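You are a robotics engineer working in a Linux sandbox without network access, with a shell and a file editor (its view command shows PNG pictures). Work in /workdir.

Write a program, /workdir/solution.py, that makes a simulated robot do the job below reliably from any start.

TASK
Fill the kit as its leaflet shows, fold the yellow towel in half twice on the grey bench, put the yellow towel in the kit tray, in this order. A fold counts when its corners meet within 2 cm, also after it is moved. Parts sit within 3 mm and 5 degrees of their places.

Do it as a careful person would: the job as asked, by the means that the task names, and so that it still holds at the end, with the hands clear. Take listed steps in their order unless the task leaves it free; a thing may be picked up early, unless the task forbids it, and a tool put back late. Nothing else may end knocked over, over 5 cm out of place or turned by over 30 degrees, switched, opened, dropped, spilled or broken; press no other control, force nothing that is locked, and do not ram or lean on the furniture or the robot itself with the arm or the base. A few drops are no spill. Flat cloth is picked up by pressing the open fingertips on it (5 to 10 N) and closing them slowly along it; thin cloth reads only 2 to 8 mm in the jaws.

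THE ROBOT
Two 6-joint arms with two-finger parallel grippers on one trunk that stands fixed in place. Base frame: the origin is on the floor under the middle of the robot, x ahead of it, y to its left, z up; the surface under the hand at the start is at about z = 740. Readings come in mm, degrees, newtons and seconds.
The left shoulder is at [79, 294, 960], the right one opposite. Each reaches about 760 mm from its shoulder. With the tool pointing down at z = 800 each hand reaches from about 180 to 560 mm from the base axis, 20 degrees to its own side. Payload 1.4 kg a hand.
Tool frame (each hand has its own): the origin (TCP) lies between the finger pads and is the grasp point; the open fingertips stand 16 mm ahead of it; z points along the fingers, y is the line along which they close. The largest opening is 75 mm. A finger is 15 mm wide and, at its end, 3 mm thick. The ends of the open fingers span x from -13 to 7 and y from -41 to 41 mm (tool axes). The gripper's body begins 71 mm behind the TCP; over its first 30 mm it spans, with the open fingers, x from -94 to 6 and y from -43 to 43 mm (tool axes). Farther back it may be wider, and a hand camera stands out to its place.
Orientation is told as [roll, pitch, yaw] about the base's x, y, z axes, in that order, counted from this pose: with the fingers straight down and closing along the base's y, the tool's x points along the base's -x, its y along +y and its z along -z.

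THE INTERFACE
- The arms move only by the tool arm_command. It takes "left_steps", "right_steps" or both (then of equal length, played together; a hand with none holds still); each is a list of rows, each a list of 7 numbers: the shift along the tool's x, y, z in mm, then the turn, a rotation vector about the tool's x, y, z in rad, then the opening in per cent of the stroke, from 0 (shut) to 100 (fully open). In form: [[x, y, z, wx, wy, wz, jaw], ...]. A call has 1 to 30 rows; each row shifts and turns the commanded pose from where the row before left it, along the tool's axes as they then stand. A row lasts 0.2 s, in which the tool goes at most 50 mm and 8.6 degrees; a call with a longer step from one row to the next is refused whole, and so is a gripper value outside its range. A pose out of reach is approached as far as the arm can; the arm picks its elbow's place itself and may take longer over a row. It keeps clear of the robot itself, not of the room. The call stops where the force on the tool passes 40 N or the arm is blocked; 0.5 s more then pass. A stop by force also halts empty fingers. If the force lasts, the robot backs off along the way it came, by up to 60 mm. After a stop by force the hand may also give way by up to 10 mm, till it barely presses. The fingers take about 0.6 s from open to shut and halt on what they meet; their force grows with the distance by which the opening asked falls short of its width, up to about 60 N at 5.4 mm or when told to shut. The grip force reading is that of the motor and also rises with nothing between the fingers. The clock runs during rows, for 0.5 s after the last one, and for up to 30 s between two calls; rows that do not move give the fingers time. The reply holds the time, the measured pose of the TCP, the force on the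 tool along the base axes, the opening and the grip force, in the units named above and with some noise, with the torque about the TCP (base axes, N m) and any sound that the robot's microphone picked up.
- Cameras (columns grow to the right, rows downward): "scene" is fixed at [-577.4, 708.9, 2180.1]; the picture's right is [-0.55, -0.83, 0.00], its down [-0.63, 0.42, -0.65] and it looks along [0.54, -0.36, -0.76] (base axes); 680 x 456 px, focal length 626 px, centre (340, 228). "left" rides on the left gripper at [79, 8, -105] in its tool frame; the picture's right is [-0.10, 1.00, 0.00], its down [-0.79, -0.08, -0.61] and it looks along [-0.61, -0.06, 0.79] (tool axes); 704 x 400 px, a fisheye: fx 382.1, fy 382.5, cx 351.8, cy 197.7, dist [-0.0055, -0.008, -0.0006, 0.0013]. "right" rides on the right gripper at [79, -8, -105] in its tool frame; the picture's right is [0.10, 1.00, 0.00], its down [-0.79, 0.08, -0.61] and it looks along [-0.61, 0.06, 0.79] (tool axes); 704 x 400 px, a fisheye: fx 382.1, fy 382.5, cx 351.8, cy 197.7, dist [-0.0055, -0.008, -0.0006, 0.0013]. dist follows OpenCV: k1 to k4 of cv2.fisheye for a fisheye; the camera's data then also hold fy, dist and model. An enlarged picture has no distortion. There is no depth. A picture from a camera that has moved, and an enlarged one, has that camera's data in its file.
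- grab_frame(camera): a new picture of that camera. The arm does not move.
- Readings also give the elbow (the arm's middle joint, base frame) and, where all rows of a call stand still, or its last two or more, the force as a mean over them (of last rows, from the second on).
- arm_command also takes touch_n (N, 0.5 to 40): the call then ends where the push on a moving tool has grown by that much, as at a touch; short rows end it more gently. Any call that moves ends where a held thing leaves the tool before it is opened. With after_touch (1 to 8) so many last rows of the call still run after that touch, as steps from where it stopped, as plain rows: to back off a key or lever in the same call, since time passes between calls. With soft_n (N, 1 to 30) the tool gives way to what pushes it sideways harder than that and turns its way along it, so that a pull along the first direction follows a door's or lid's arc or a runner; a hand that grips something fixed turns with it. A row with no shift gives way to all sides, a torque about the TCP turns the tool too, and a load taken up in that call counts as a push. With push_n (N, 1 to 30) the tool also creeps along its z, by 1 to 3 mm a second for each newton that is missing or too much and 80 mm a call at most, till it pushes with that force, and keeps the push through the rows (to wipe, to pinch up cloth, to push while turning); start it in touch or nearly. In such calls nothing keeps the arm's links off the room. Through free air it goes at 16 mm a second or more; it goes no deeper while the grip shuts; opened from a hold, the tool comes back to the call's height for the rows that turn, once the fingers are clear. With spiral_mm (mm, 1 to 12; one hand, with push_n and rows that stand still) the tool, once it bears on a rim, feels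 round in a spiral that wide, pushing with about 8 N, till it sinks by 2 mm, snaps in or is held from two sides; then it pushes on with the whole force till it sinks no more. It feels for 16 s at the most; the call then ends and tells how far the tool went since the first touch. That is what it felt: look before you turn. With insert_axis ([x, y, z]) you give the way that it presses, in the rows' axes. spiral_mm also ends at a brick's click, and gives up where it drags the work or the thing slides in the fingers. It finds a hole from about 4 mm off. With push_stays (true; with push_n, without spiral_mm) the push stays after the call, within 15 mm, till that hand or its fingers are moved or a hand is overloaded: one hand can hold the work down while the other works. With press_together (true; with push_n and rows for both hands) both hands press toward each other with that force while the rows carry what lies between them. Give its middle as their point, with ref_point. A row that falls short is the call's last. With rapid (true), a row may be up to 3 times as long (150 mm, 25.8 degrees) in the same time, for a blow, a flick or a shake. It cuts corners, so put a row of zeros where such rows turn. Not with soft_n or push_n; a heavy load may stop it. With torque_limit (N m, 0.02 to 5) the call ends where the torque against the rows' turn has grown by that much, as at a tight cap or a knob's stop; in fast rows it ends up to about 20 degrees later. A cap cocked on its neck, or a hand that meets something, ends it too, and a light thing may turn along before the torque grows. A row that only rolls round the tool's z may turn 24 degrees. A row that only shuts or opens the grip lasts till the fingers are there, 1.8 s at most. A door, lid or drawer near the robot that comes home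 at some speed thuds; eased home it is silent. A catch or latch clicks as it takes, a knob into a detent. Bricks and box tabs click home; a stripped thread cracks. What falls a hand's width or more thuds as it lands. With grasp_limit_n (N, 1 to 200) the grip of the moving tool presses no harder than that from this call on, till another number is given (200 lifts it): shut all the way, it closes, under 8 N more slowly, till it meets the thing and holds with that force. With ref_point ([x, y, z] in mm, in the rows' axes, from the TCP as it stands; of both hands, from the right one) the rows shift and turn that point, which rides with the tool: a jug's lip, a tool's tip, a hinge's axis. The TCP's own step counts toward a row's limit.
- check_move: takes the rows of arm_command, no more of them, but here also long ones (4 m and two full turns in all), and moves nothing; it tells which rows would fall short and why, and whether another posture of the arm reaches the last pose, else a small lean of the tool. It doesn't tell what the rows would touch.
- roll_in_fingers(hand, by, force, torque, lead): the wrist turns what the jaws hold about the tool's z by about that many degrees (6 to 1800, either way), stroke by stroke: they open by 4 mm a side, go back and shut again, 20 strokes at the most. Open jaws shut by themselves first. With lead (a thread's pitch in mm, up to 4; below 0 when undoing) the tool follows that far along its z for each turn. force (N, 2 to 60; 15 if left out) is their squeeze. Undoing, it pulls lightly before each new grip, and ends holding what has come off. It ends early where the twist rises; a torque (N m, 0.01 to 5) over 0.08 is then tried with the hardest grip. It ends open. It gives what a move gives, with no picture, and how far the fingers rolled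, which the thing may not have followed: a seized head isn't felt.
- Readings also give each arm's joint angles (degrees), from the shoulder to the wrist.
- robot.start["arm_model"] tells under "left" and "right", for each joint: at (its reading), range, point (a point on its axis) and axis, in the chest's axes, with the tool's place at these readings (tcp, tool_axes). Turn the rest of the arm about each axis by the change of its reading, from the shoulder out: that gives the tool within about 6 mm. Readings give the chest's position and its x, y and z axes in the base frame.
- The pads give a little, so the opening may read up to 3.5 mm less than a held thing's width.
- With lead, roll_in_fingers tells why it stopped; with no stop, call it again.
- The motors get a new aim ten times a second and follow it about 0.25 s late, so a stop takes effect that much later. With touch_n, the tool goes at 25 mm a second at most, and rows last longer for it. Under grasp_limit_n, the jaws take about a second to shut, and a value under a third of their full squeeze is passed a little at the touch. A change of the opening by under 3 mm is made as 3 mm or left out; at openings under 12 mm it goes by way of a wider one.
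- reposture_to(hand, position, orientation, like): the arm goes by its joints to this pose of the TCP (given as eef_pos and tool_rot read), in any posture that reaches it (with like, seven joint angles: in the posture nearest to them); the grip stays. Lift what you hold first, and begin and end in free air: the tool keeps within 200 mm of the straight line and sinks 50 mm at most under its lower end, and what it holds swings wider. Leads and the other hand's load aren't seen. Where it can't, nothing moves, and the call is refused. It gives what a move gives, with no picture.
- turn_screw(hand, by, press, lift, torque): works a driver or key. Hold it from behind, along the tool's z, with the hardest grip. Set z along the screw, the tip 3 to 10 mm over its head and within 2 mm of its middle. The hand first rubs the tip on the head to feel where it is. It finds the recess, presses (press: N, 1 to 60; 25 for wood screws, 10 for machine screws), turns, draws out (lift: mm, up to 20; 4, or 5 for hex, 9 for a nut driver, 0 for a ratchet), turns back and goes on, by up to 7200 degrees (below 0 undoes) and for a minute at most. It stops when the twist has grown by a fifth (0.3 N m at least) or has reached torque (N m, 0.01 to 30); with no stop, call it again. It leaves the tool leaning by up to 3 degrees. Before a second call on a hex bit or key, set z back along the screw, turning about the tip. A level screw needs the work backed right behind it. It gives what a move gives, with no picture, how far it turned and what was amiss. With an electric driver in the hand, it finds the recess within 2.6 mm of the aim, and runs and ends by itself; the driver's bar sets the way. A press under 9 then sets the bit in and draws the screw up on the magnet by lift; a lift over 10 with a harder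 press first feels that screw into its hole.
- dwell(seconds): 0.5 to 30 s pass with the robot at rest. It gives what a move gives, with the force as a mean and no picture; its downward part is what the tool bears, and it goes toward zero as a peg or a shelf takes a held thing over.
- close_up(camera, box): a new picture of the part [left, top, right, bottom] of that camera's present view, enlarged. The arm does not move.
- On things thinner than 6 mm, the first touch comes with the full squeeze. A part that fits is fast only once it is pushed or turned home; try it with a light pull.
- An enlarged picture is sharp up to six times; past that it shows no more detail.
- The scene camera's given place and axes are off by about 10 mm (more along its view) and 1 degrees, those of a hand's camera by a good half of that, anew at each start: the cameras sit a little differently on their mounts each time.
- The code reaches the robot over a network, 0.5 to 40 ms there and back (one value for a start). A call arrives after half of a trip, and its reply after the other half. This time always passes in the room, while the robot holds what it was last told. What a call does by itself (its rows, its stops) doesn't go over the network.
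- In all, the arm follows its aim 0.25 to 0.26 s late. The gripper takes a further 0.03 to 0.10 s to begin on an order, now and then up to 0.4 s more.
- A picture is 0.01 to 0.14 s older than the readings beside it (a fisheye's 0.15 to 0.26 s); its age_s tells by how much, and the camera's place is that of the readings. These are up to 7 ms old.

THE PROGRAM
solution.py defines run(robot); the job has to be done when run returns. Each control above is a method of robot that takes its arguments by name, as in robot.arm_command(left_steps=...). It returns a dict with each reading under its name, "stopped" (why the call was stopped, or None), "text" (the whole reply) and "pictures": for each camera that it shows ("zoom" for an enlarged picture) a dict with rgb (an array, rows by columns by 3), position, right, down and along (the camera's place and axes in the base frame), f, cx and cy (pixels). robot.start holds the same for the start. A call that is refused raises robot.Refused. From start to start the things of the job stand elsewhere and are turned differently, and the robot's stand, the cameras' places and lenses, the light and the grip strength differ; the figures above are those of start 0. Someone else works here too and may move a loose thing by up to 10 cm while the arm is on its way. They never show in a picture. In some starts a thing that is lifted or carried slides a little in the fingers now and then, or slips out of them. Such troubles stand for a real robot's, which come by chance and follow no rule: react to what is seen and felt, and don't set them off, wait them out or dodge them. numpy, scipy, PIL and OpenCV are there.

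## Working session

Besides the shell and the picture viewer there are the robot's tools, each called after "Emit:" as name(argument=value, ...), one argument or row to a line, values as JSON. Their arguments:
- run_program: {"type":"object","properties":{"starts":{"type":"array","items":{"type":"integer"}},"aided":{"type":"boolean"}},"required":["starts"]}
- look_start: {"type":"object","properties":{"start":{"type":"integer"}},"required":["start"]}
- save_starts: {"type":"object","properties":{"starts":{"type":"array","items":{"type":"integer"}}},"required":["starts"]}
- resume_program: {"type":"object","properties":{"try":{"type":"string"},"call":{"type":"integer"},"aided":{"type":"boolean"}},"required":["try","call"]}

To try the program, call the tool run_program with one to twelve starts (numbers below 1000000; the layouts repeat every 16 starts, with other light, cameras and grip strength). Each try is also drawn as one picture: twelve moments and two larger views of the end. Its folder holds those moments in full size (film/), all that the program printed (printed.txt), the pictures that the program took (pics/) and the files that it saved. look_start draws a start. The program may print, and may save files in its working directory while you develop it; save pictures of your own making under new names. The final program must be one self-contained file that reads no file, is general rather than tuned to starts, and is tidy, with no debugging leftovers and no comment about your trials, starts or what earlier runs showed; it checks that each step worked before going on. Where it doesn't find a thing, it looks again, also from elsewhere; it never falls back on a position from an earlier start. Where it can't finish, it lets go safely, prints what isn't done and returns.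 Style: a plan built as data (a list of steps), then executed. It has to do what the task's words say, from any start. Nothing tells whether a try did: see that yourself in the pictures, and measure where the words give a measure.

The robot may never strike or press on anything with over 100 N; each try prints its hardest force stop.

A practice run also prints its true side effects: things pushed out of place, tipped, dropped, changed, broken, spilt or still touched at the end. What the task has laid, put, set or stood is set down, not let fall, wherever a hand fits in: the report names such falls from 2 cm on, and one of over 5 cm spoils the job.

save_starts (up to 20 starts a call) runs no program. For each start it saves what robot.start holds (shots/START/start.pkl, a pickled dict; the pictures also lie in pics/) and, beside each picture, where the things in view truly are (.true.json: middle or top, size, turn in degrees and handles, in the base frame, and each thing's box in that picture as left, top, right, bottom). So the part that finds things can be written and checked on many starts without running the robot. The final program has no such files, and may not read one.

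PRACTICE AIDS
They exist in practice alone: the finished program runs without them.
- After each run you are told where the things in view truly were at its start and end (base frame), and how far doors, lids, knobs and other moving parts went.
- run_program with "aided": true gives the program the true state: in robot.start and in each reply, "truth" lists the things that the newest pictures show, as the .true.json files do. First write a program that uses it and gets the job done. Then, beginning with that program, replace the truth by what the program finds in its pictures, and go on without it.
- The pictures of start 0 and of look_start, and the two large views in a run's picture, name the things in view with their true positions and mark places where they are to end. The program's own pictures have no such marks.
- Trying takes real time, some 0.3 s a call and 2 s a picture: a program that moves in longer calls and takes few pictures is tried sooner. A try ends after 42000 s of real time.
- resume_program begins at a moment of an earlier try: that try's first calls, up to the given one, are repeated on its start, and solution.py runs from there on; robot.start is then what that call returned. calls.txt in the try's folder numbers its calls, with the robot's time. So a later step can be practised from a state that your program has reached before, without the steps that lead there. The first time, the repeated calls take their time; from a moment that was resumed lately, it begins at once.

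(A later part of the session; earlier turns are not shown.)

```bash
cd /workdir && cat src/g_towel.py src/h_cloth.py
```

```text
# ---------------------------------------------------------------- seeing the towel

TOWEL_SIDES = (315.0, 335.0)
TOWEL_SIDE = np.mean(TOWEL_SIDES)
CELL = 2.0


@dataclass
class Corner:
    """A corner of an outline: its tip, where its two sides would meet, their angle and the heading that halves it."""

    tip: np.ndarray
    apex: np.ndarray
    angle: float
    inward: float

    @property
    def bluntness(self):
        return float((self.tip - self.apex) @ toward(self.inward))

    @property
    def doubt(self):
        """How unlike one of the towel's own corners it is."""
        return abs(self.angle - 88) / (15 if self.angle > 88 else 30) + max(self.bluntness - 6, 0) / 5


class Shape:
    """The towel's outline on the bench: points a cell apart, running anticlockwise, and its share of the open towel's area."""

    def __init__(self, mask, origin, trailing, convex):
        self.trailing = trailing
        contours = cv2.findContours(np.uint8(mask), cv2.RETR_EXTERNAL, cv2.CHAIN_APPROX_NONE)[0]
        contour = max(contours, key=cv2.contourArea)
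        contour = cv2.convexHull(contour, clockwise=True) if convex else contour
        points = origin + CELL * contour[:, 0, ::-1]
        run = np.cumsum(length(points - np.roll(points, 1, 0)))
        points = [np.interp(np.arange(0, run[-1], CELL), run, axis, period=run[-1]) for axis in points.T]
        self.points = ndimage.gaussian_filter1d(points, 1.2, mode="wrap").T
        self.share = cv2.contourArea(contour) * (CELL / TOWEL_SIDE) ** 2

    def depth(self, points):
        """How far inside the outline each point lies."""
        return np.array([cv2.pointPolygonTest(np.float32(self.points), point, True) for point in points.tolist()])

    def chords(self, inset):
        """Pairs of places along the trailing rim, those first that span the longest straight piece of it.

        Cloth that has hung and been trailed ends in its own hems on that side, never in a crease.
        """
        places = grid(self.points.min(0), self.points.max(0), 3).reshape(-1, 2)
        places, chords = places[self.depth(places) > inset], []
        for outward, slack in itertools.product(self.trailing + np.arange(-76, 77, 4), (12, 30, 60, 100) if len(places) else ()):
            rim = places[places @ toward(outward) > (places @ toward(outward)).max() - slack]
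            ends = rim[np.argmax(rim @ toward(outward + np.array([-65, 65])).T, 0)]
            span, depths = length(ends[1] - ends[0]), self.depth(np.linspace(*ends, 20)) - inset
            if span > 105:
                chords.append((min(span, 840 - 2 * span) - 1.5 * depths.max() + depths.min(), ends))
        return [ends for _, ends in sorted(chords, key=lambda chord: -chord[0])]

    def corners(self):
        def chord(first, last):
            return unit(np.roll(self.points, -last, 0) - np.roll(self.points, -first, 0))

        bend = wrapped(heading(chord(0, 14)) - heading(chord(-14, 0)))
        corners = []
        for k in np.flatnonzero((bend > 28) & (bend == ndimage.maximum_filter1d(bend, 31, mode="wrap"))):
            near, before, after = np.roll(self.points, 12 - k, 0)[:25], chord(-28, -12)[k], chord(12, 28)[k]
            angle = 180 - wrapped(heading(after) - heading(before))
            inward = heading(after) + angle / 2
            apex = near[0] + before * np.linalg.lstsq(np.c_[before, after], near[-1] - near[0], rcond=0.1)[0][0]
            corners.append(Corner(near[np.argmin(near @ toward(inward))], apex, angle, inward))
        return corners

    def whole_hems(self):
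        """The frame (x into the cloth) and the length of each whole edge of the towel that lies straight between flat corners."""
        square = [corner for corner in self.corners() if abs(corner.angle - 90) < 15 and corner.bluntness < 7.5]
        for first, second in itertools.permutations(square, 2):
            along = second.apex - first.apex
            frame = pose(raised(first.apex + along / 2), yawed(heading(along) + 90))
            x, y, _ = apply(inverse(frame), raised(self.points)).T
            strays = abs(x[(x < 60) & (abs(y) < 140)])
            if abs(length(along) - TOWEL_SIDE) < 20 and len(strays) and np.quantile(strays, 0.7) < 7:
                yield frame, length(along)

    def quadrangle(self):
        """The corners of the outline's rectangle, anticlockwise from the right end of the crease."""
        frame, size, _ = self.rectangle()
        apexes = apply(frame, raised(size / 2 * [[-1, -1], [1, -1], [1, 1], [-1, 1]]))[:, :2]
        return [Corner(self.points[np.argmin(length(self.points - apex))], apex, 90, heading(frame[:3, 0]) + 45 + 90 * k)
                for k, apex in enumerate(apexes)]

    def rectangle(self):
        """The rectangle along the outline's sides: its frame, its size and how far the outline strays from it."""
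        middle, size, yaw = cv2.minAreaRect(np.float32(self.points))

        def strays(values):
            x, y, _ = apply(inverse(pose(raised(values[:2]), yawed(values[2]))), raised(self.points)).T
            return outside(abs(x) - values[3] / 2, abs(y) - values[4] / 2)

        usual = self.trailing + wrapped(yaw - self.trailing, 90)
        size = size[::-1] if round((yaw - usual) / 90) % 2 else size
        best = least_squares(strays, [*middle, usual, *size], loss="cauchy", f_scale=2.0).x
        return pose(raised(best[:2]), yawed(best[2])), best[3:], abs(strays(best)).max()


def local_mean(values, mask, spread):
    weights = cv2.GaussianBlur(np.float32(mask), (0, 0), spread / CELL)
    return cv2.GaussianBlur(np.float32(values * mask), (0, 0), spread / CELL) / (weights + 1e-9)


def towel_cells(work, view, cells, steepness):
    """Which cells of the bench this picture shows, and which of them the towel covers."""
    for order, frame in known_frames(work, None).items():
        view.hide(body_points(order.kind, frame, 3), 2)
    for arm in work.arms:
        for hull in gripper_hulls(arm.width) + [arm.outline(0)[-12:-4]]:
            if apply(inverse(view.frame) @ arm.tool, hull)[:, 2].min() > 40:
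                view.hide(apply(arm.tool, hull), 6)
        for middle in arm.balls(arm.tool[None])[0, -7:]:
            if apply(inverse(view.frame), middle)[2] > 70:
                view.hide(middle + 55 * np.r_[view.frame[:3, :2].T, -view.frame[:3, :2].T], 6)
    pixels, picture = view.project(cells), balanced(work, view)
    colours = sample(picture, pixels)
    seen = (sample(view.clear, pixels) > 0.99) & (unit(view.eye - cells)[..., 2] > steepness)
    seen &= work.leaflet_room(cells) > 4
    view.hide(tray_box(work.tray), 3)
    on_bench = seen & (sample(view.clear, pixels) > 0.99)
    saturation = length(chroma(colours)) * seen
    dyed = on_bench & (saturation > 0.55 * np.median(np.r_[saturation[on_bench & (saturation > 0.33)], 0.6]))
    dyed = cv2.morphologyEx(np.uint8(dyed), cv2.MORPH_OPEN, np.ones((3, 3))) > 0
    away = ndimage.distance_transform_edt(~dyed) * CELL
    red, green, blue = np.moveaxis(colours, -1, 0)
    white = np.zeros_like(dyed)
    for channel, brightest in zip((green, blue), picture.max((0, 1))[1:]):
        bench = local_mean(channel, on_bench & (away > 12), 20)
        white |= on_bench & (away < 22) & (channel > np.clip((bench + brightest) / 2, 1.06 * bench, 1.22 * bench))
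    # The tray's wood is yellowish too, but pale where it is lit.
    yellowness = np.maximum(green - blue, red - green) * seen
    in_tray = ~on_bench & (yellowness > 0.62 * np.median(np.r_[yellowness[yellowness > 0.5], [0.8] * 500]))
    return seen, dyed | white | in_tray


def see_towel(work, level=2.0, convex=False):
    """Look at the towel from above, first where it is expected, till all its outline is seen."""
    cells = raised(grid(*BENCH + [[4], [-4]], CELL), level)
    unknown = (work.leaflet_room(cells) > 12) & (parts_room(work, cells, None) > 40)
    mask, votes = np.zeros(cells.shape[:2], bool), np.zeros(cells.shape[:2])
    wanted = work.towel_area
    for _ in range(10):
        wanted = wanted[work.random.permutation(len(wanted))[:80]]
        arm = min(work.arms, key=lambda arm: length(wanted.mean(0) + [0, 200, 0] - arm.shoulder))
        work.park(work.other(arm))
        if not work.face(arm, wanted, border=14, within=650, steepness=0.72).any() and mask.any():
            break
        work.tag = 'towel'
        seen, cloth = towel_cells(work, work.look(arm), cells, 0.55)
        votes, unknown = votes + 2 * cloth - seen, unknown & ~seen
        mask = ndimage.binary_fill_holes(ndimage.binary_closing(votes > 0, iterations=2))
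        labels, _ = ndimage.label(ndimage.binary_opening(mask, iterations=2))
        sizes = np.bincount(labels.ravel(), minlength=2)[1:] * CELL ** 2
        mask = (labels == np.argmax(sizes) + 1) & (sizes.max() > 2500)
        away = ndimage.distance_transform_edt(~mask) * CELL * mask.any()
        if (unknown & ~mask & (away < 7)).sum() < 10:
            break
        wanted = cells[unknown & (away < 70)]
    if not mask.any():
        raise Failure("the towel is nowhere to be seen")
    work.towel = Shape(mask, cells[0, 0, :2], work.towel_trailing, convex)
    work.towel_area = cells[(away > 10) & (away < 20)]
    VIEWS[-1].update(shape=work.towel.points)
    show(work)


# ---------------------------------------------------------------- handling cloth

PINCH_FORCE, PINCH_SPAN, PINCH_INSET = 7.0, 58.0, 36.0
# Turns of a hand about the axes of a hanger, those that disturb the cloth least coming first.
NUDGE_COST = np.array([1, 0.3, 1.3])
NUDGES = np.array(sorted(itertools.product(range(-72, 73, 8), repeat=3), key=lambda angles: length(NUDGE_COST * angles)))
IMPOSSIBLE = 1000


def tip_pose(place, axes):
    """The hand's pose with the lowest edge of its fingertips at this place."""
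    drop = np.minimum(axes[..., 2, 0] * 7, axes[..., 2, 0] * -13)
    return pose(place - FINGERTIP * axes[..., 2] - drop[..., None] * UP, axes)


def hand_room(work, arm, tools, opening=20.0):
    """How freely the hand can take each pose; negative where it cannot."""
    room = np.minimum(arm.slack(tools) - 2, arm.body_room(tools) - 8)
    shape = hand_points(arm, opening)
    points, margin = apply_each(tools[room > 0], shape), np.where(shape[:, 2] > -20, -10, 8)
    rooms = [points[..., 2] - margin, work.leaflet_room(points) - 10, work.tray_room(points) - margin / 2,
             parts_room(work, points, None) - 4]
    room[room > 0] = np.minimum(room[room > 0], np.min(rooms, (0, 2), initial=10))
    return room


def cheapest(choices):
    """Given each hand's poses with their costs: the best set in which the arms keep apart, and its cost."""
    picks = {arm: np.argsort(costs)[:90] for arm, (_, costs) in choices.items()}
    tools, costs = ([choices[arm][column][pick] for arm, pick in picks.items()] for column in (0, 1))
    total = costs[0]
    if len(choices) == 2:
        total = np.add.outer(*costs) + crowding(arms_apart(*zip(choices, tools)) / 3 - 7)
    best = np.unravel_index(np.argmin(total), total.shape)
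    return {arm: poses[k] for arm, poses, k in zip(choices, tools, best)}, total[best]


def crowding(room):
    """The cost of having so little room."""
    return 5 * np.maximum(5 - room, 0) + IMPOSSIBLE * (room <= 0)


def eased(work, tools, bar=np.eye(4)):
    """The poses nearest to these that the hands can take with their fingertips in the same places."""
    for count, enough in ((1, 15), (300, IMPOSSIBLE), (len(NUDGES), np.inf)):
        turns = bar[:3, :3] @ turn(np.radians(NUDGES[:count])) @ bar[:3, :3].T
        choices = {}
        for arm, tool in tools.items():
            poses = pose(apply(tool, FINGERTIP * UP), turns @ tool[:3, :3]) @ pose(-FINGERTIP * UP)
            choices[arm] = poses, length(NUDGES[:count] * NUDGE_COST) + crowding(hand_room(work, arm, poses))
        best, cost = cheapest(choices)
        if cost < enough:
            break
    return best


def pinches(work, arm, place, axes, yaws, tilt=0.0):
    """Poses with their costs for a pinch along one of the headings `axes`, the middle one for choice.

    The hand faces roughly one of the `yaws`; `tilt` lowers the finger at the back.
    """
    axis, yaw, lean = (values.ravel() for values in np.meshgrid(axes, yaws, np.arange(-30, 55, 3)))
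    tilts = turn(np.radians(tilt) * raised(toward(axis - 90)))
    tools = tip_pose(place, tilts @ hand_axes(axis + 90 * np.sign(wrapped(yaw - axis)), lean))
    room = np.minimum(hand_room(work, arm, tools, 55), arm.slack(shifted(tools, 40 * UP)))
    return tools, abs(lean) + 1.7 * abs(axis - np.mean(axes)) + 12 * abs(arm.angles_for(tools)[:, 5]) + crowding(room)


def plan_pinch(work, places, axes, yaws, play=0, hands=None):
    """The best hands and poses for pinches at one or two places on the bench, or None."""
    places, slews = raised(places), np.arange(-play, play + 1, 10)
    places[:, 2] = TRAY_FLOOR * (work.tray_room(places + UP) < 0)
    teams = [arms for arms in itertools.permutations(hands or work.arms, len(places))
             if (places[0] - places[-1]) @ (arms[0].shoulder - arms[-1].shoulder) >= 0]
    plans = [cheapest({arm: pinches(work, arm, place, axis + slews, yaw)
                       for arm, place, axis, yaw in zip(arms, places, axes, yaws)}) for arms in teams]
    tools, cost = min(plans, key=lambda plan: plan[1])
    return tools if cost < IMPOSSIBLE else None


def holds(arm):
    return arm.squeeze > 1.2 and arm.width > 1.5


def hover(work, tools, openings):
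    """Bring the open hands over these poses, each from its own side."""
    for arm in work.arms:
        if arm not in tools:
            work.park(arm)
    above = eased(work, {arm: work.outward(arm, shifted(tools[arm], 85 * UP), 120 * (len(tools) - 1)) for arm in tools})
    for arm, opening in zip(tools, np.broadcast_to(openings, len(tools))):
        arm.jaw = opening
    for arm in sorted(above, key=work.is_parked):
        work.reach(arm, above[arm], 120)
    work.move({arm: [shifted(tool, 55 * UP)] for arm, tool in tools.items()}, step=20, rest=1)


def pinch(work, tools, openings=PINCH_SPAN, anchor=None):
    """Press the open fingertips on the cloth and gather it into a ridge; a hand that misses tries again, opened wider."""
    hover(work, tools, openings)
    for _ in range(3):
        work.move({arm: [shifted(tool, 12 * UP)] for arm, tool in tools.items()}, step=20, rest=1)
        work.move({arm: [shifted(tool, UP)] for arm, tool in tools.items()}, step=6)
        work.bear_down(tools, PINCH_FORCE)
        if anchor is not None:
            ways = {arm: unit(raised(arm.tool[:3, 1]) * (arm.tool[:3, 1] @ (anchor - arm.tool[:3, 3]))) for arm in tools}
            work.move({arm: [arm.preloaded(arm.tool, PINCH_FORCE * (0.3 * way - UP))] for arm, way in ways.items()}, step=6)
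        o = [(a.hand[0], round(a.jaw), round(a.tool[2, 1] * 57, 1)) for a in tools]
        work_jaws(work, tools, 0, anchor)
        log('pinch', *[(*d, round(a.tool[2, 1] * 57, 1), a.width) for d, a in zip(o, tools)])
        tools = {arm: tool for arm, tool in tools.items() if not holds(arm)}
        if not tools:
            return
        full(work, *tools)
        work.move({arm: [shifted(tool, 25 * UP)] for arm, tool in tools.items()}, step=12)
        work.set_jaws({arm: STROKE for arm in tools})
    raise Failure("the fingers did not catch the cloth")


def work_jaws(work, arms, opening, anchor=None):
    """Take the jaws slowly to this opening; the finger nearer to the point `anchor` stays in its place."""
    count, paths, openings = int(max(abs(arm.jaw - opening) for arm in arms) / 4.4) + 1, {}, {}
    for arm in arms:
        way = arm.aim[:3, 1] * [1, 1, abs(arm.aim[2, 1]) > 0.4]
        way *= 0 if anchor is None else np.sign(way @ (anchor - arm.aim[:3, 3]))
        openings[arm] = [*np.linspace(arm.jaw, opening, count)[1:], opening, opening]
        paths[arm] = [shifted(arm.aim, (arm.jaw - jaw) / 2 * way) for jaw in openings[arm]]
    work.follow(paths, openings, grasp_limit_n=9)


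def take_crease(work):
    """Raise the folded towel's crease with the left hand, so that the right can take all layers by their faces."""
    (left, right), (frame, size, _) = work.arms, work.towel.rectangle()
    crease, axis, inward = frame @ pose([-size[0] / 2, 0, 0]), heading(frame[:3, 0]), frame[:3, 0]
    tools, cost = cheapest({left: pinches(work, left, apply(crease, [42, 50, 45]), axis, (axis - 90, axis + 90), 2),
                            right: pinches(work, right, apply(crease, [42, -2, 33]), axis, axis - 90, 50)})
    log('crease', cost, [(a.hand, round(heading(-t[:3, 0])), round(-t[2, 0] * 57)) for a, t in tools.items()])
    if cost >= IMPOSSIBLE:
        raise Failure("the folded towel cannot be reached")
    bite = {left: shifted(tools[left], -22 * inward - 45 * UP)}
    pinch(work, bite, 64, frame[:3, 3])
    work.move({left: [tools[left]]}, step=8)
    right.jaw = 56
    work.reach(right, shifted(tools[right], 50 * UP - 70 * inward), 80)
    work.move({right: [shifted(tools[right], 3 * UP - 45 * inward)]}, step=10, rest=1)
    work.move({right: [shifted(tools[right], 2 * UP)]}, step=8, rest=1)
    work_jaws(work, [right], 0)
    say(work, 'taken')
    work.set_jaws({left: 30})
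    work.move({left: [shifted(left.tool, 60 * UP), work.outward(left, shifted(left.tool, 90 * UP), 100)]}, step=15)
    work.park(left)
    say(work, 'alone')
    full(work, right)
    if not holds(right):
        raise Failure("the fingers did not catch the folded towel")
    return Hanger(work, [right], axis)


class Hanger:
    """The hands that hold the cloth, moved as one rigid bar.

    The bar's frame lies midway between the fingertips, with y along the bar; the cloth trails along x.
    """

    def __init__(self, work, arms, trailing):
        tips = [apply(arm.tool, FINGERTIP * UP) for arm in arms]
        if len(tips) == 2:
            trailing += wrapped(heading(tips[0] - tips[1]) + 90 - trailing, 180)
        self.work = work
        self.frame = pose(raised(np.mean(tips, 0)), yawed(trailing))
        self.hands = {arm: inverse(at_height(self.frame, tip[2])) @ arm.tool for arm, tip in zip(arms, tips)}
        self.sides = {arm: np.sign(round(apply(hand, FINGERTIP * UP)[1])) for arm, hand in self.hands.items()}

    @property
    def place(self):
        return self.frame[:2, 3]

    @property
    def loaded(self):
        return all(map(holds, self.hands))

    def go(self, frames, step=25.0, rest=0):
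        """Carry the bar through these frames."""
        spans = [(*ends, int(max(np.divide(gap(*ends), (170, 35)))) + 1) for ends in zip([self.frame, *frames], frames)]
        frames = [blend(first, second, (k + 1) / count) for first, second, count in spans for k in range(count)]
        stations = [eased(self.work, {arm: frame @ hand for arm, hand in self.hands.items()}, frame) for frame in frames]
        self.work.move({arm: [tools[arm] for tools in stations] for arm in self.hands}, step, rest)
        self.frame = frames[-1]
        if max(gap(arm.tool, tool)[0] for arm, tool in stations[-1].items()) > 35:
            raise Failure("the hands did not get where they were sent")

    def widen(self, distance):
        self.hands = {arm: shifted(hand, [0, self.sides[arm] * distance / 2, 0]) for arm, hand in self.hands.items()}

    def tighten(self):
        """Draw the hands apart till the cloth holds them back; returns how far apart they are then."""
        for _ in range(10):
            self.widen(24)
            self.go([self.frame], 6, 1)
            asked, span = (length(np.subtract(*(apply(tool, FINGERTIP * UP) for tool in tools)))
                           for tools in (self.hands.values(), [arm.tool for arm in self.hands]))
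            if asked - span > 11 or not self.loaded:
                break
        log('taut', asked, span)
        self.widen(span - asked - 3)
        return span

    def trail(self, end, stations, step):
        """Trail the cloth onto the bench toward the frame `end`; a station is a distance from it, a height and a tilt."""
        frames = [end @ twist([x, 0, z, 0, -tilt, 0]) for x, z, tilt in stations]
        self.go(frames[:1], 22, 4)
        say(self.work, 'hung')
        self.go(frames[1:], step, 1)
        say(self.work, 'laid')
        self.work.expect_towel(end, [-50, -180], [stations[0][1] + 20, 180])

    def withdraw(self):
        """Rise from the cloth and feel that none of it has stayed between the fingers."""
        self.widen(90)
        self.go([at_height(levelled(self.frame), 110)])
        self.work.set_jaws({arm: 0 for arm in self.hands}, grasp_limit_n=200)
        say(self.work, 'free')
        if any(map(holds, self.hands)):
            raise Failure("the cloth clings to the fingers")

    def lay_out(self, end, hang, run):
        """Lay out cloth that hangs that far down over the distance `run`, and smooth out the pinched ridges."""
        tools = {arm: end @ hand for arm, hand in self.hands.items()}
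        tools, cost = cheapest({arm: pinches(self.work, arm, raised(apply(tool, FINGERTIP * UP)),
                                          heading(tool[:3, 1]) + np.arange(-60, 61, 10), heading(tool[:3, 1]) - 90)
                             for arm, tool in tools.items()})
        log('release', round(cost), told(tools))
        self.hands = {arm: inverse(end) @ tool for arm, tool in tools.items()}
        stations = [(run, hang + 30), (run - 30, hang - 10), (0.78 * hang, 0.75 * hang), (0.45 * hang, 0.45 * hang), (-8, 34)]
        self.trail(end, [(min(x, run), z, 0) for x, z in stations], 25)
        self.go([end @ pose([-6, 0, 18]), end @ pose(3 * UP)], 7)
        self.work.bear_down(self.hands, 4)
        work_jaws(self.work, self.hands, STROKE, apply(end, [hang, 0, 0]))
        say(self.work, 'open')
        self.go([end @ pose(45 * UP)], 12)
        self.withdraw()

    def double(self, end, hang, run, clearance):
        """Lift cloth by its middle till its halves hang together, and draw it down flat over the distance `run`.

        The ends brush the bench for a long way first, so that no corner is tucked under.
        """
        self.go([at_height(self.frame, z) for z in (60, hang + clearance + 12)], 15)
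        self.trail(end, [(run, hang + clearance, 0), (run - 25, hang + clearance / 2 - 6, 0), (hang + 5, hang - 22, 5),
                         (0.75 * hang, 0.67 * hang, 12), (0.55 * hang, 0.42 * hang, 22), (42, 26, 35), (0, 9, 40)], 15)
        self.work.set_jaws({arm: 18 for arm in self.hands})
        self.go([end @ twist([-35, 0, 35, 0, -40, 0])], 12)
        self.withdraw()


def pat(work, corner, sweep=False):
    """Press a corner of the cloth flat; with `sweep`, first brush it outward in case it has turned over."""
    way = toward(corner.inward)
    tools = plan_pinch(work, [corner.apex + 18 * way], [corner.inward], [corner.inward + np.array([-90, 90])], 80)
    if tools:
        stations = [(48, 40), (48, 7), (26, 9), (8, 14), (-2, 8), (-4, 3)] if sweep else [(0, 25), (0, 4)]
        hover(work, tools, 0)
        work.move({arm: [shifted(tool, raised(x * way, z)) for x, z in stations] for arm, tool in tools.items()}, 7, 1)
        work.bear_down(tools, 4)
        work.move({arm: [shifted(tool, 60 * UP)] for arm, tool in tools.items()}, step=12)
```

```bash
cd /workdir && cat src/i_fold.py src/j_plan.py; cat go.sh; ls src dev
```

```text
# ---------------------------------------------------------------- folding the towel

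def ahead(work, x, y, yaw=0.0):
    """The frame on the bench that faces as the robot does, so far ahead and to the left of the point between its shoulders."""
    return pose(raised((work.left.shoulder + work.right.shoulder) / 2), yawed(work.facing)) @ pose([x, y, 0], yawed(yaw))


def free_stretch(work):
    """From how far ahead to how far ahead the hands can lay cloth on the bench."""
    edge, leaflet = apply(inverse(ahead(work, 0, 0)), [raised(BENCH[0]), work.leaflet[0][:3, 3]])[:, 0]
    return max(edge + 50, 255), min(leaflet, 550)


def open_ground(work):
    """How far ahead the middle of the open towel has to lie, to be clear of the bench's edge."""
    return max(apply(inverse(ahead(work, 0, 0)), raised(BENCH[0]))[0] + 178, 360)


def slide_tray(work, goal):
    """Take the tray by its side wall and slide it to this pose."""
    arm, wall = work.right, np.array([-15, TRAY_WALL / 2 - TRAY_HALF[1], 11])
    work.park(work.left)
    for _ in range(4):
        refind_tray(work, arm)
        distance, angle = gap(work.tray, goal)
        if distance < 12 and angle < 5:
            return
        leans = np.arange(-20, 45, 4)
        grips = tip_pose(wall, hand_axes(0, leans))
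        room = np.min([hand_room(work, arm, tray @ grips, 30) for tray in (work.tray, goal)], 0)
        grip = grips[np.argmax(np.minimum(room, 1) - 0.01 * abs(leans))]
        arm.jaw = 30
        work.swing(arm, shifted(work.tray @ grip, 35 * UP))
        work.move({arm: [work.tray @ grip]}, step=10)
        work.set_jaws({arm: 0}, grasp_limit_n=40)
        if arm.width > TRAY_WALL / 3:
            work.move({arm: [goal @ grip]}, step=12, rest=1)
            work.settle({arm: goal @ grip}, 4)
            work.bear_down([arm], 0)
            work.tray = levelled(arm.tool @ inverse(grip))
        work.set_jaws({arm: 30})
        work.move({arm: [shifted(arm.tool, 50 * UP)]}, step=15)
    raise Failure("the tray would not slide")


def make_room(work):
    """Slide the tray to the right, out of the way of the towel."""
    y = np.clip(ahead(work, 380, -400)[1, 3], BENCH[0, 1] + TRAY_HALF[1] + 25, 0)
    slide_tray(work, pose([0, y, 0]))


def trail_out(work):
    """Lift the towel by the corner that stands out most, or failing that anywhere, and trail it out across the bench.

    What only the right hand can reach is just brought over to the left one.
    """
    shape = work.towel
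    middle = shape.points.mean(0)
    corners = sorted(shape.corners(), key=lambda corner: corner.doubt - length(corner.tip - middle) / 20 + work.random.uniform())
    spots = [(corner.tip, corner.inward) for corner in corners] + [(tip, heading(middle - tip)) for tip in shape.points[::30]]
    for arm, (tip, inward) in itertools.product(work.arms, spots):
        side = np.sign(wrapped(inward - work.facing))
        tools = plan_pinch(work, [tip + 46 * toward(inward)], [inward], [inward - 90 * side], 40, [arm])
        if tools:
            break
    else:
        raise Failure("the towel cannot be reached")
    log('trail', told(tools), tip, round(inward))
    pinch(work, tools)
    hanger, hang = Hanger(work, tools, inward), 1.28 * TOWEL_SIDE
    end = ahead(work, 370, -110, 90) if side > 0 else ahead(work, 430, 400, -105)
    hanger.go([at_height(blend(hanger.frame, end @ pose([hang, 0, 0]), 0.4), 180)])
    hanger.lay_out(end, hang, hang + 50)


def hang_out(work, tools, inward):
    """Lift the towel by two spots of its rim, stretch it and lay it down again, toward the robot or away from it."""
    pinch(work, tools)
    hanger, hang = Hanger(work, tools, inward), TOWEL_SIDE - PINCH_INSET
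    middle = ahead(work, open_ground(work), 50, 180 * (abs(wrapped(inward - work.facing)) > 90))
    hanger.go([at_height(blend(hanger.frame, middle, share), share * (hang + 60)) for share in (0.35, 1)])
    middle = work.outward(work.left, middle, max(hanger.tighten() / 2 - 150, 0))
    hanger.lay_out(middle @ pose([TOWEL_SIDE / 2 - hang, 0, 0]), hang, hang + 50)


def rim_grips(work):
    """Pinches for both hands on the towel's trailing rim, with the heading from them into the cloth; or None."""
    for ends in work.towel.chords(PINCH_INSET)[:40]:
        inward = heading(ends[1] - ends[0]) + 90
        yaw = work.facing + wrapped(inward - work.facing, 180)
        tools = plan_pinch(work, ends, [inward - 35, inward + 35], [yaw, yaw], 30)
        if tools:
            log('pair', ends.round().ravel(), round(length(ends[1] - ends[0])), round(inward), told(tools))
            return tools, inward
    return None


def middle_grips(work):
    """Pinches on the towel's middle line, as told from a whole hem, with the line's frame and the towel's size; or None."""
    for hem, span in sorted(work.towel.whole_hems(), key=lambda found: found[0][:2, 0] @ toward(work.facing)):
        x, y, _ = apply(inverse(hem), raised(work.towel.points)).T
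        sides = [y[(x > 15) & (x < 165) & (y * side > 60)] for side in (1, -1)]
        if x.max() < TOWEL_SIDE - 95 or max(map(np.ptp, sides)) > 22:
            log('hem', round(span), 'refused', x.max(), list(map(np.ptp, sides)))
            continue
        across = max(span, np.median(sides[0]) - np.median(sides[1]))
        width, depth = TOWEL_SIDES if across < TOWEL_SIDE - 2 else TOWEL_SIDES[::-1]
        line, axis = hem @ pose([depth / 2, 0, 0]), heading(hem[:3, 0])
        places = apply(line, [[0, side * (width / 2 - 45), 0] for side in (-1, 1)])
        tools = plan_pinch(work, places, [axis] * 2, [(axis - 90, axis + 90)] * 2)
        log('hem', round(span), round(across), round(axis), x.max().round(), np.round(list(map(np.ptp, sides))), tools is not None, rel(hem))
        if tools and abs(wrapped(axis - work.facing, 180)) < 50:
            return tools, width, depth
    return None


def lies_open(work):
    _, size, stray = work.towel.rectangle()
    return stray < 12 and abs(np.sort(size) - TOWEL_SIDES).max() < 12


def spread_towel(work):
    """Lift the towel and lay it out again till it lies open."""
    for count in range(7):
        see_towel(work)
        if lies_open(work):
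            return
        grips = work.towel.share > 0.32 and rim_grips(work)
        if grips:
            hang_out(work, *grips)
        else:
            trail_out(work)
        mark(work)
    raise Failure("the towel does not lie open yet")


def fold_once(work):
    """Lift the towel by its middle line with both hands and lay it down doubled, the crease toward the robot."""
    tools, width, depth = middle_grips(work)
    pinch(work, tools, 50)
    work.towel_size = np.array([depth / 2, width])
    hanger = Hanger(work, work.arms, work.facing)
    hanger.widen(4)
    hanger.double(ahead(work, 300, 40), depth / 2 - 20, free_stretch(work)[1] - 305, 12)


def fold_again(work):
    """Lift the doubled towel by its middle and lay it down doubled again, the crease toward the tray.

    A pinch on top catches only the upper layer, so a first pinch at the crease raises a ridge through both.
    """
    arm, (frame, (width, depth), _) = work.right, work.towel.rectangle()
    yaw = heading(frame[:3, 0])
    crease, middle = (plan_pinch(work, [apply(frame, [x, 0, 0])], [yaw + 90], [yaw], hands=[arm]) for x in (12 - width / 2, 2))
    if not (crease and middle):
        raise Failure("the doubled towel cannot be reached")
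    hover(work, crease, 56)
    pinch(work, crease, 8)
    log(tips(work, frame)[1], rel(frame))
    full(work, arm)
    work.set_jaws({arm: 24})
    work.move({arm: [arm.tool, shifted(arm.tool, 45 * UP)]}, step=12)
    arm.jaw = 42
    work.move({arm: [shifted(middle[arm], 45 * UP)]}, rest=1)
    pinch(work, middle)
    log(tips(work, frame)[1], rel(frame))
    full(work, arm)
    work.towel_size = np.array([depth / 2, width])
    Hanger(work, [arm], yaw + 90).double(ahead(work, 360, -115, 90), depth / 2 - 24, 280, 28)


def check_fold(work, layers):
    """See that the towel's outline is the rectangle that the last fold should have left."""
    see_towel(work, 1.0 + layers)
    _, size, stray = work.towel.rectangle()
    excess = size - work.towel_size
    closeups(work)
    if excess.min() < -14 or excess.max() > 14 or stray > 12:
        raise Failure("the towel's corners do not meet")


def stow_towel(work):
    """Take the folded towel by its crease, turn it toward the tray and draw it over the wall into the bay."""
    size, hanger = work.towel.rectangle()[1], take_crease(work)
    middle = pose([size[0] / 2 - 24, 0, 0])
    end = work.tray @ pose(BAY_MIDDLE, yawed(90)) @ inverse(middle)
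    turning = at_height(hanger.frame, 36) @ middle, end @ pose([260, 0, 32]) @ middle
    hanger.go([blend(*turning, share) @ inverse(middle) for share in np.linspace(0, 1, 6)], 10)
    say(work, 'turned')
    hanger.go([end @ pose([x, 0, z]) for x, z in ((215, 90), (140, 90), (65, 60), (0, 26))], 12, 1)
    work_jaws(work, hanger.hands, 20, hanger.frame[:3, 3] - 100 * UP)
    hanger.go([end @ pose([-42, 0, 42]), end @ pose([-70, 0, 80])], 8)
    say(work, 'out')
    work.expect_towel(end @ middle, [-130, -120], [130, 120])


def pat_towel(work):
    """Press the four stacked corners flat."""
    see_towel(work, TRAY_FLOOR + 5, convex=True)
    pat(work, work.towel.quadrangle()[1])


def check_tray(work):
    """See that the towel lies inside the tray's bay, still folded."""
    see_towel(work, TRAY_FLOOR + 5, convex=True)
    _, size, stray = work.towel.rectangle()
    closeups(work)
    if abs(apply(inverse(work.tray), raised(work.towel.points)) - BAY_MIDDLE).max() > TRAY_HALF[1]:
        raise Failure("the towel is not inside the bay")
    if abs(size - work.towel_size).max() > 18 or stray > 18:
        raise Failure("the towel has come unfolded")


def fetch_tray(work):
    """Slide the tray back to where it was found."""
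    if gap(work.tray, np.eye(4))[0] > 12:
        slide_tray(work, np.eye(4))


# ---------------------------------------------------------------- the plan

def let_go(work):
    """Lower whatever the hands hold, release it and rise clear."""
    for arm in work.arms:
        arm.forget_command()
    laden = [arm for arm in work.arms if holds(arm)]
    if laden:
        lowered = {arm: [at_height(arm.tool, min(arm.tool[2, 3], GRIP_HEIGHT - PAD_AHEAD))] for arm in laden}
        work.move(lowered, step=10, touch_n=12)
        work.set_jaws({arm: arm.width + JAW_SPARE if work.towel is None else 60 for arm in laden})
    low = [arm for arm in work.arms if arm.tool[2, 3] < 80]
    if low:
        work.move({arm: [drawn_back(arm.tool), at_height(work.outward(arm, drawn_back(arm.tool), 60 * (len(low) - 1)), 110)]
                   for arm in low}, step=12)


def clear_hands(work):
    for arm in work.arms:
        work.park(arm)


@dataclass(frozen=True)
class Step:
    """One step of the plan. When it fails, the work is taken up again `back` steps before it."""

    task: str
    action: Callable
    arguments: tuple = ()
    back: int = 0
    tries: int = 2


JOB = [
    Step("find the kit tray", find_tray),
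    Step("calibrate the left arm", calibrate_arm, ("left",)),
    Step("calibrate the right arm", calibrate_arm, ("right",)),
    Step("find the leaflet", find_leaflet),
    Step("read the leaflet", read_leaflet, back=1),
    Step("find the kit's parts", find_parts),
    Step("put the ink jars in their pockets", fill_pockets, ("jar",), back=1, tries=3),
    Step("put the stamps in their pockets", fill_pockets, ("stamp",), back=2, tries=3),
    Step("check the kit", check_kit, back=3, tries=3),
    Step("slide the tray aside", make_room),
    Step("spread the towel", spread_towel, tries=8),
    Step("fold the towel once", fold_once, back=1, tries=5),
    Step("check the first fold", check_fold, (2,), back=2, tries=6),
    Step("fold the towel again", fold_again, back=1, tries=5),
    Step("check the second fold", check_fold, (4,), back=4, tries=6),
    Step("put the towel in the tray", stow_towel, back=1, tries=6),
    Step("pat the towel's corners flat", pat_towel),
    Step("check the towel in the tray", check_tray, back=7, tries=4),
]
TIDYING = [
    Step("slide the tray back", fetch_tray),
    Step("take the hands clear", clear_hands),
]


def execute(work, plan):
    """Work through the plan; returns the steps that are left undone."""
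    position, failures = 0, Counter()
    while position < len(plan):
        step = plan[position]
        try:
            step.action(work, *step.arguments)
            position += 1
        except (Failure, work.robot.Refused) as trouble:
            print(f"Trouble in the step '{step.task}': {trouble}.")
            let_go(work)
            failures[step] += 1
            if failures[step] == step.tries:
                break
            position -= step.back
    return plan[position:]


def run(robot):
    work = Workplace(robot)
    undone = execute(work, JOB) + execute(work, TIDYING)
    print("Not done: " + "; ".join(step.task for step in undone) if undone else "The job is done.")
#!/bin/bash
cd /workdir; printf '@guarded\ndef run(robot):steps(robot,%s)\n' "$1" > dev/m4.py; ./mk.sh dev/m4.py
dev:
cal
cal.pkl
chk.pkl
chk2.pkl
cp
dbg.py
det.pkl
e1.py
e2.py
e3.py
e4.py
e5.py
e6.py
e7.py
e8.py
e9.py
ed.py
ex.py
f1.py
f2.py
fake.py
fe.py
fe2.py
fe3.py
fe4.py
h1.py
h2.py
k1.py
k2.py
k3.py
k4.py
lib0.py
m1.py
m10.py
m11.py
m2.py
m3.py
m4.py
m5.py
m6.py
m7.py
m8.py
m9.py
m_left_0.png
m_left_12.png
m_left_4.png
m_left_8.png
m_right_0.png
m_right_12.png
m_right_4.png
m_right_8.png
m_scene_0.png
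m_scene_12.png
m_scene_4.png
m_scene_8.png
mask_0_left.png
mask_0_right.png
mask_14_left.png
mask_14_right.png
mask_5_left.png
mask_5_right.png
mask_9_left.png
mask_9_right.png
mo.py
mont.py
n1.py
n2.py
n3.py
o.txt
p1.py
pair.pkl
par.txt
pf.py
pf2.py
pf3.py
pf4.py
pv.py
q1.py
q2.py
q3.py
r1.py
r2.py
r3.py
r4.py
s1.py
sol.py
state12.pkl
t1.py
t10.py
t11.py
t12.py
t13.py
t14.py
t15.py
t16.py
t17.py
t2.py
t3.py
t4.py
t5.py
t6.py
t7.py
t8.py
t9.py
v.png
v1.png
vc.py
vf.py
vis0.py
vn.py
vq.py
vs.py
vs0.py
vsc.py
vt.py
vv.sh
vw.py
vz.py

src:
a_base.py
b_tray.py
c_cell.py
d_parts.py
e_leaflet.py
f_kit.py
g_towel.py
h_cloth.py
i_fold.py
j_plan.py
```

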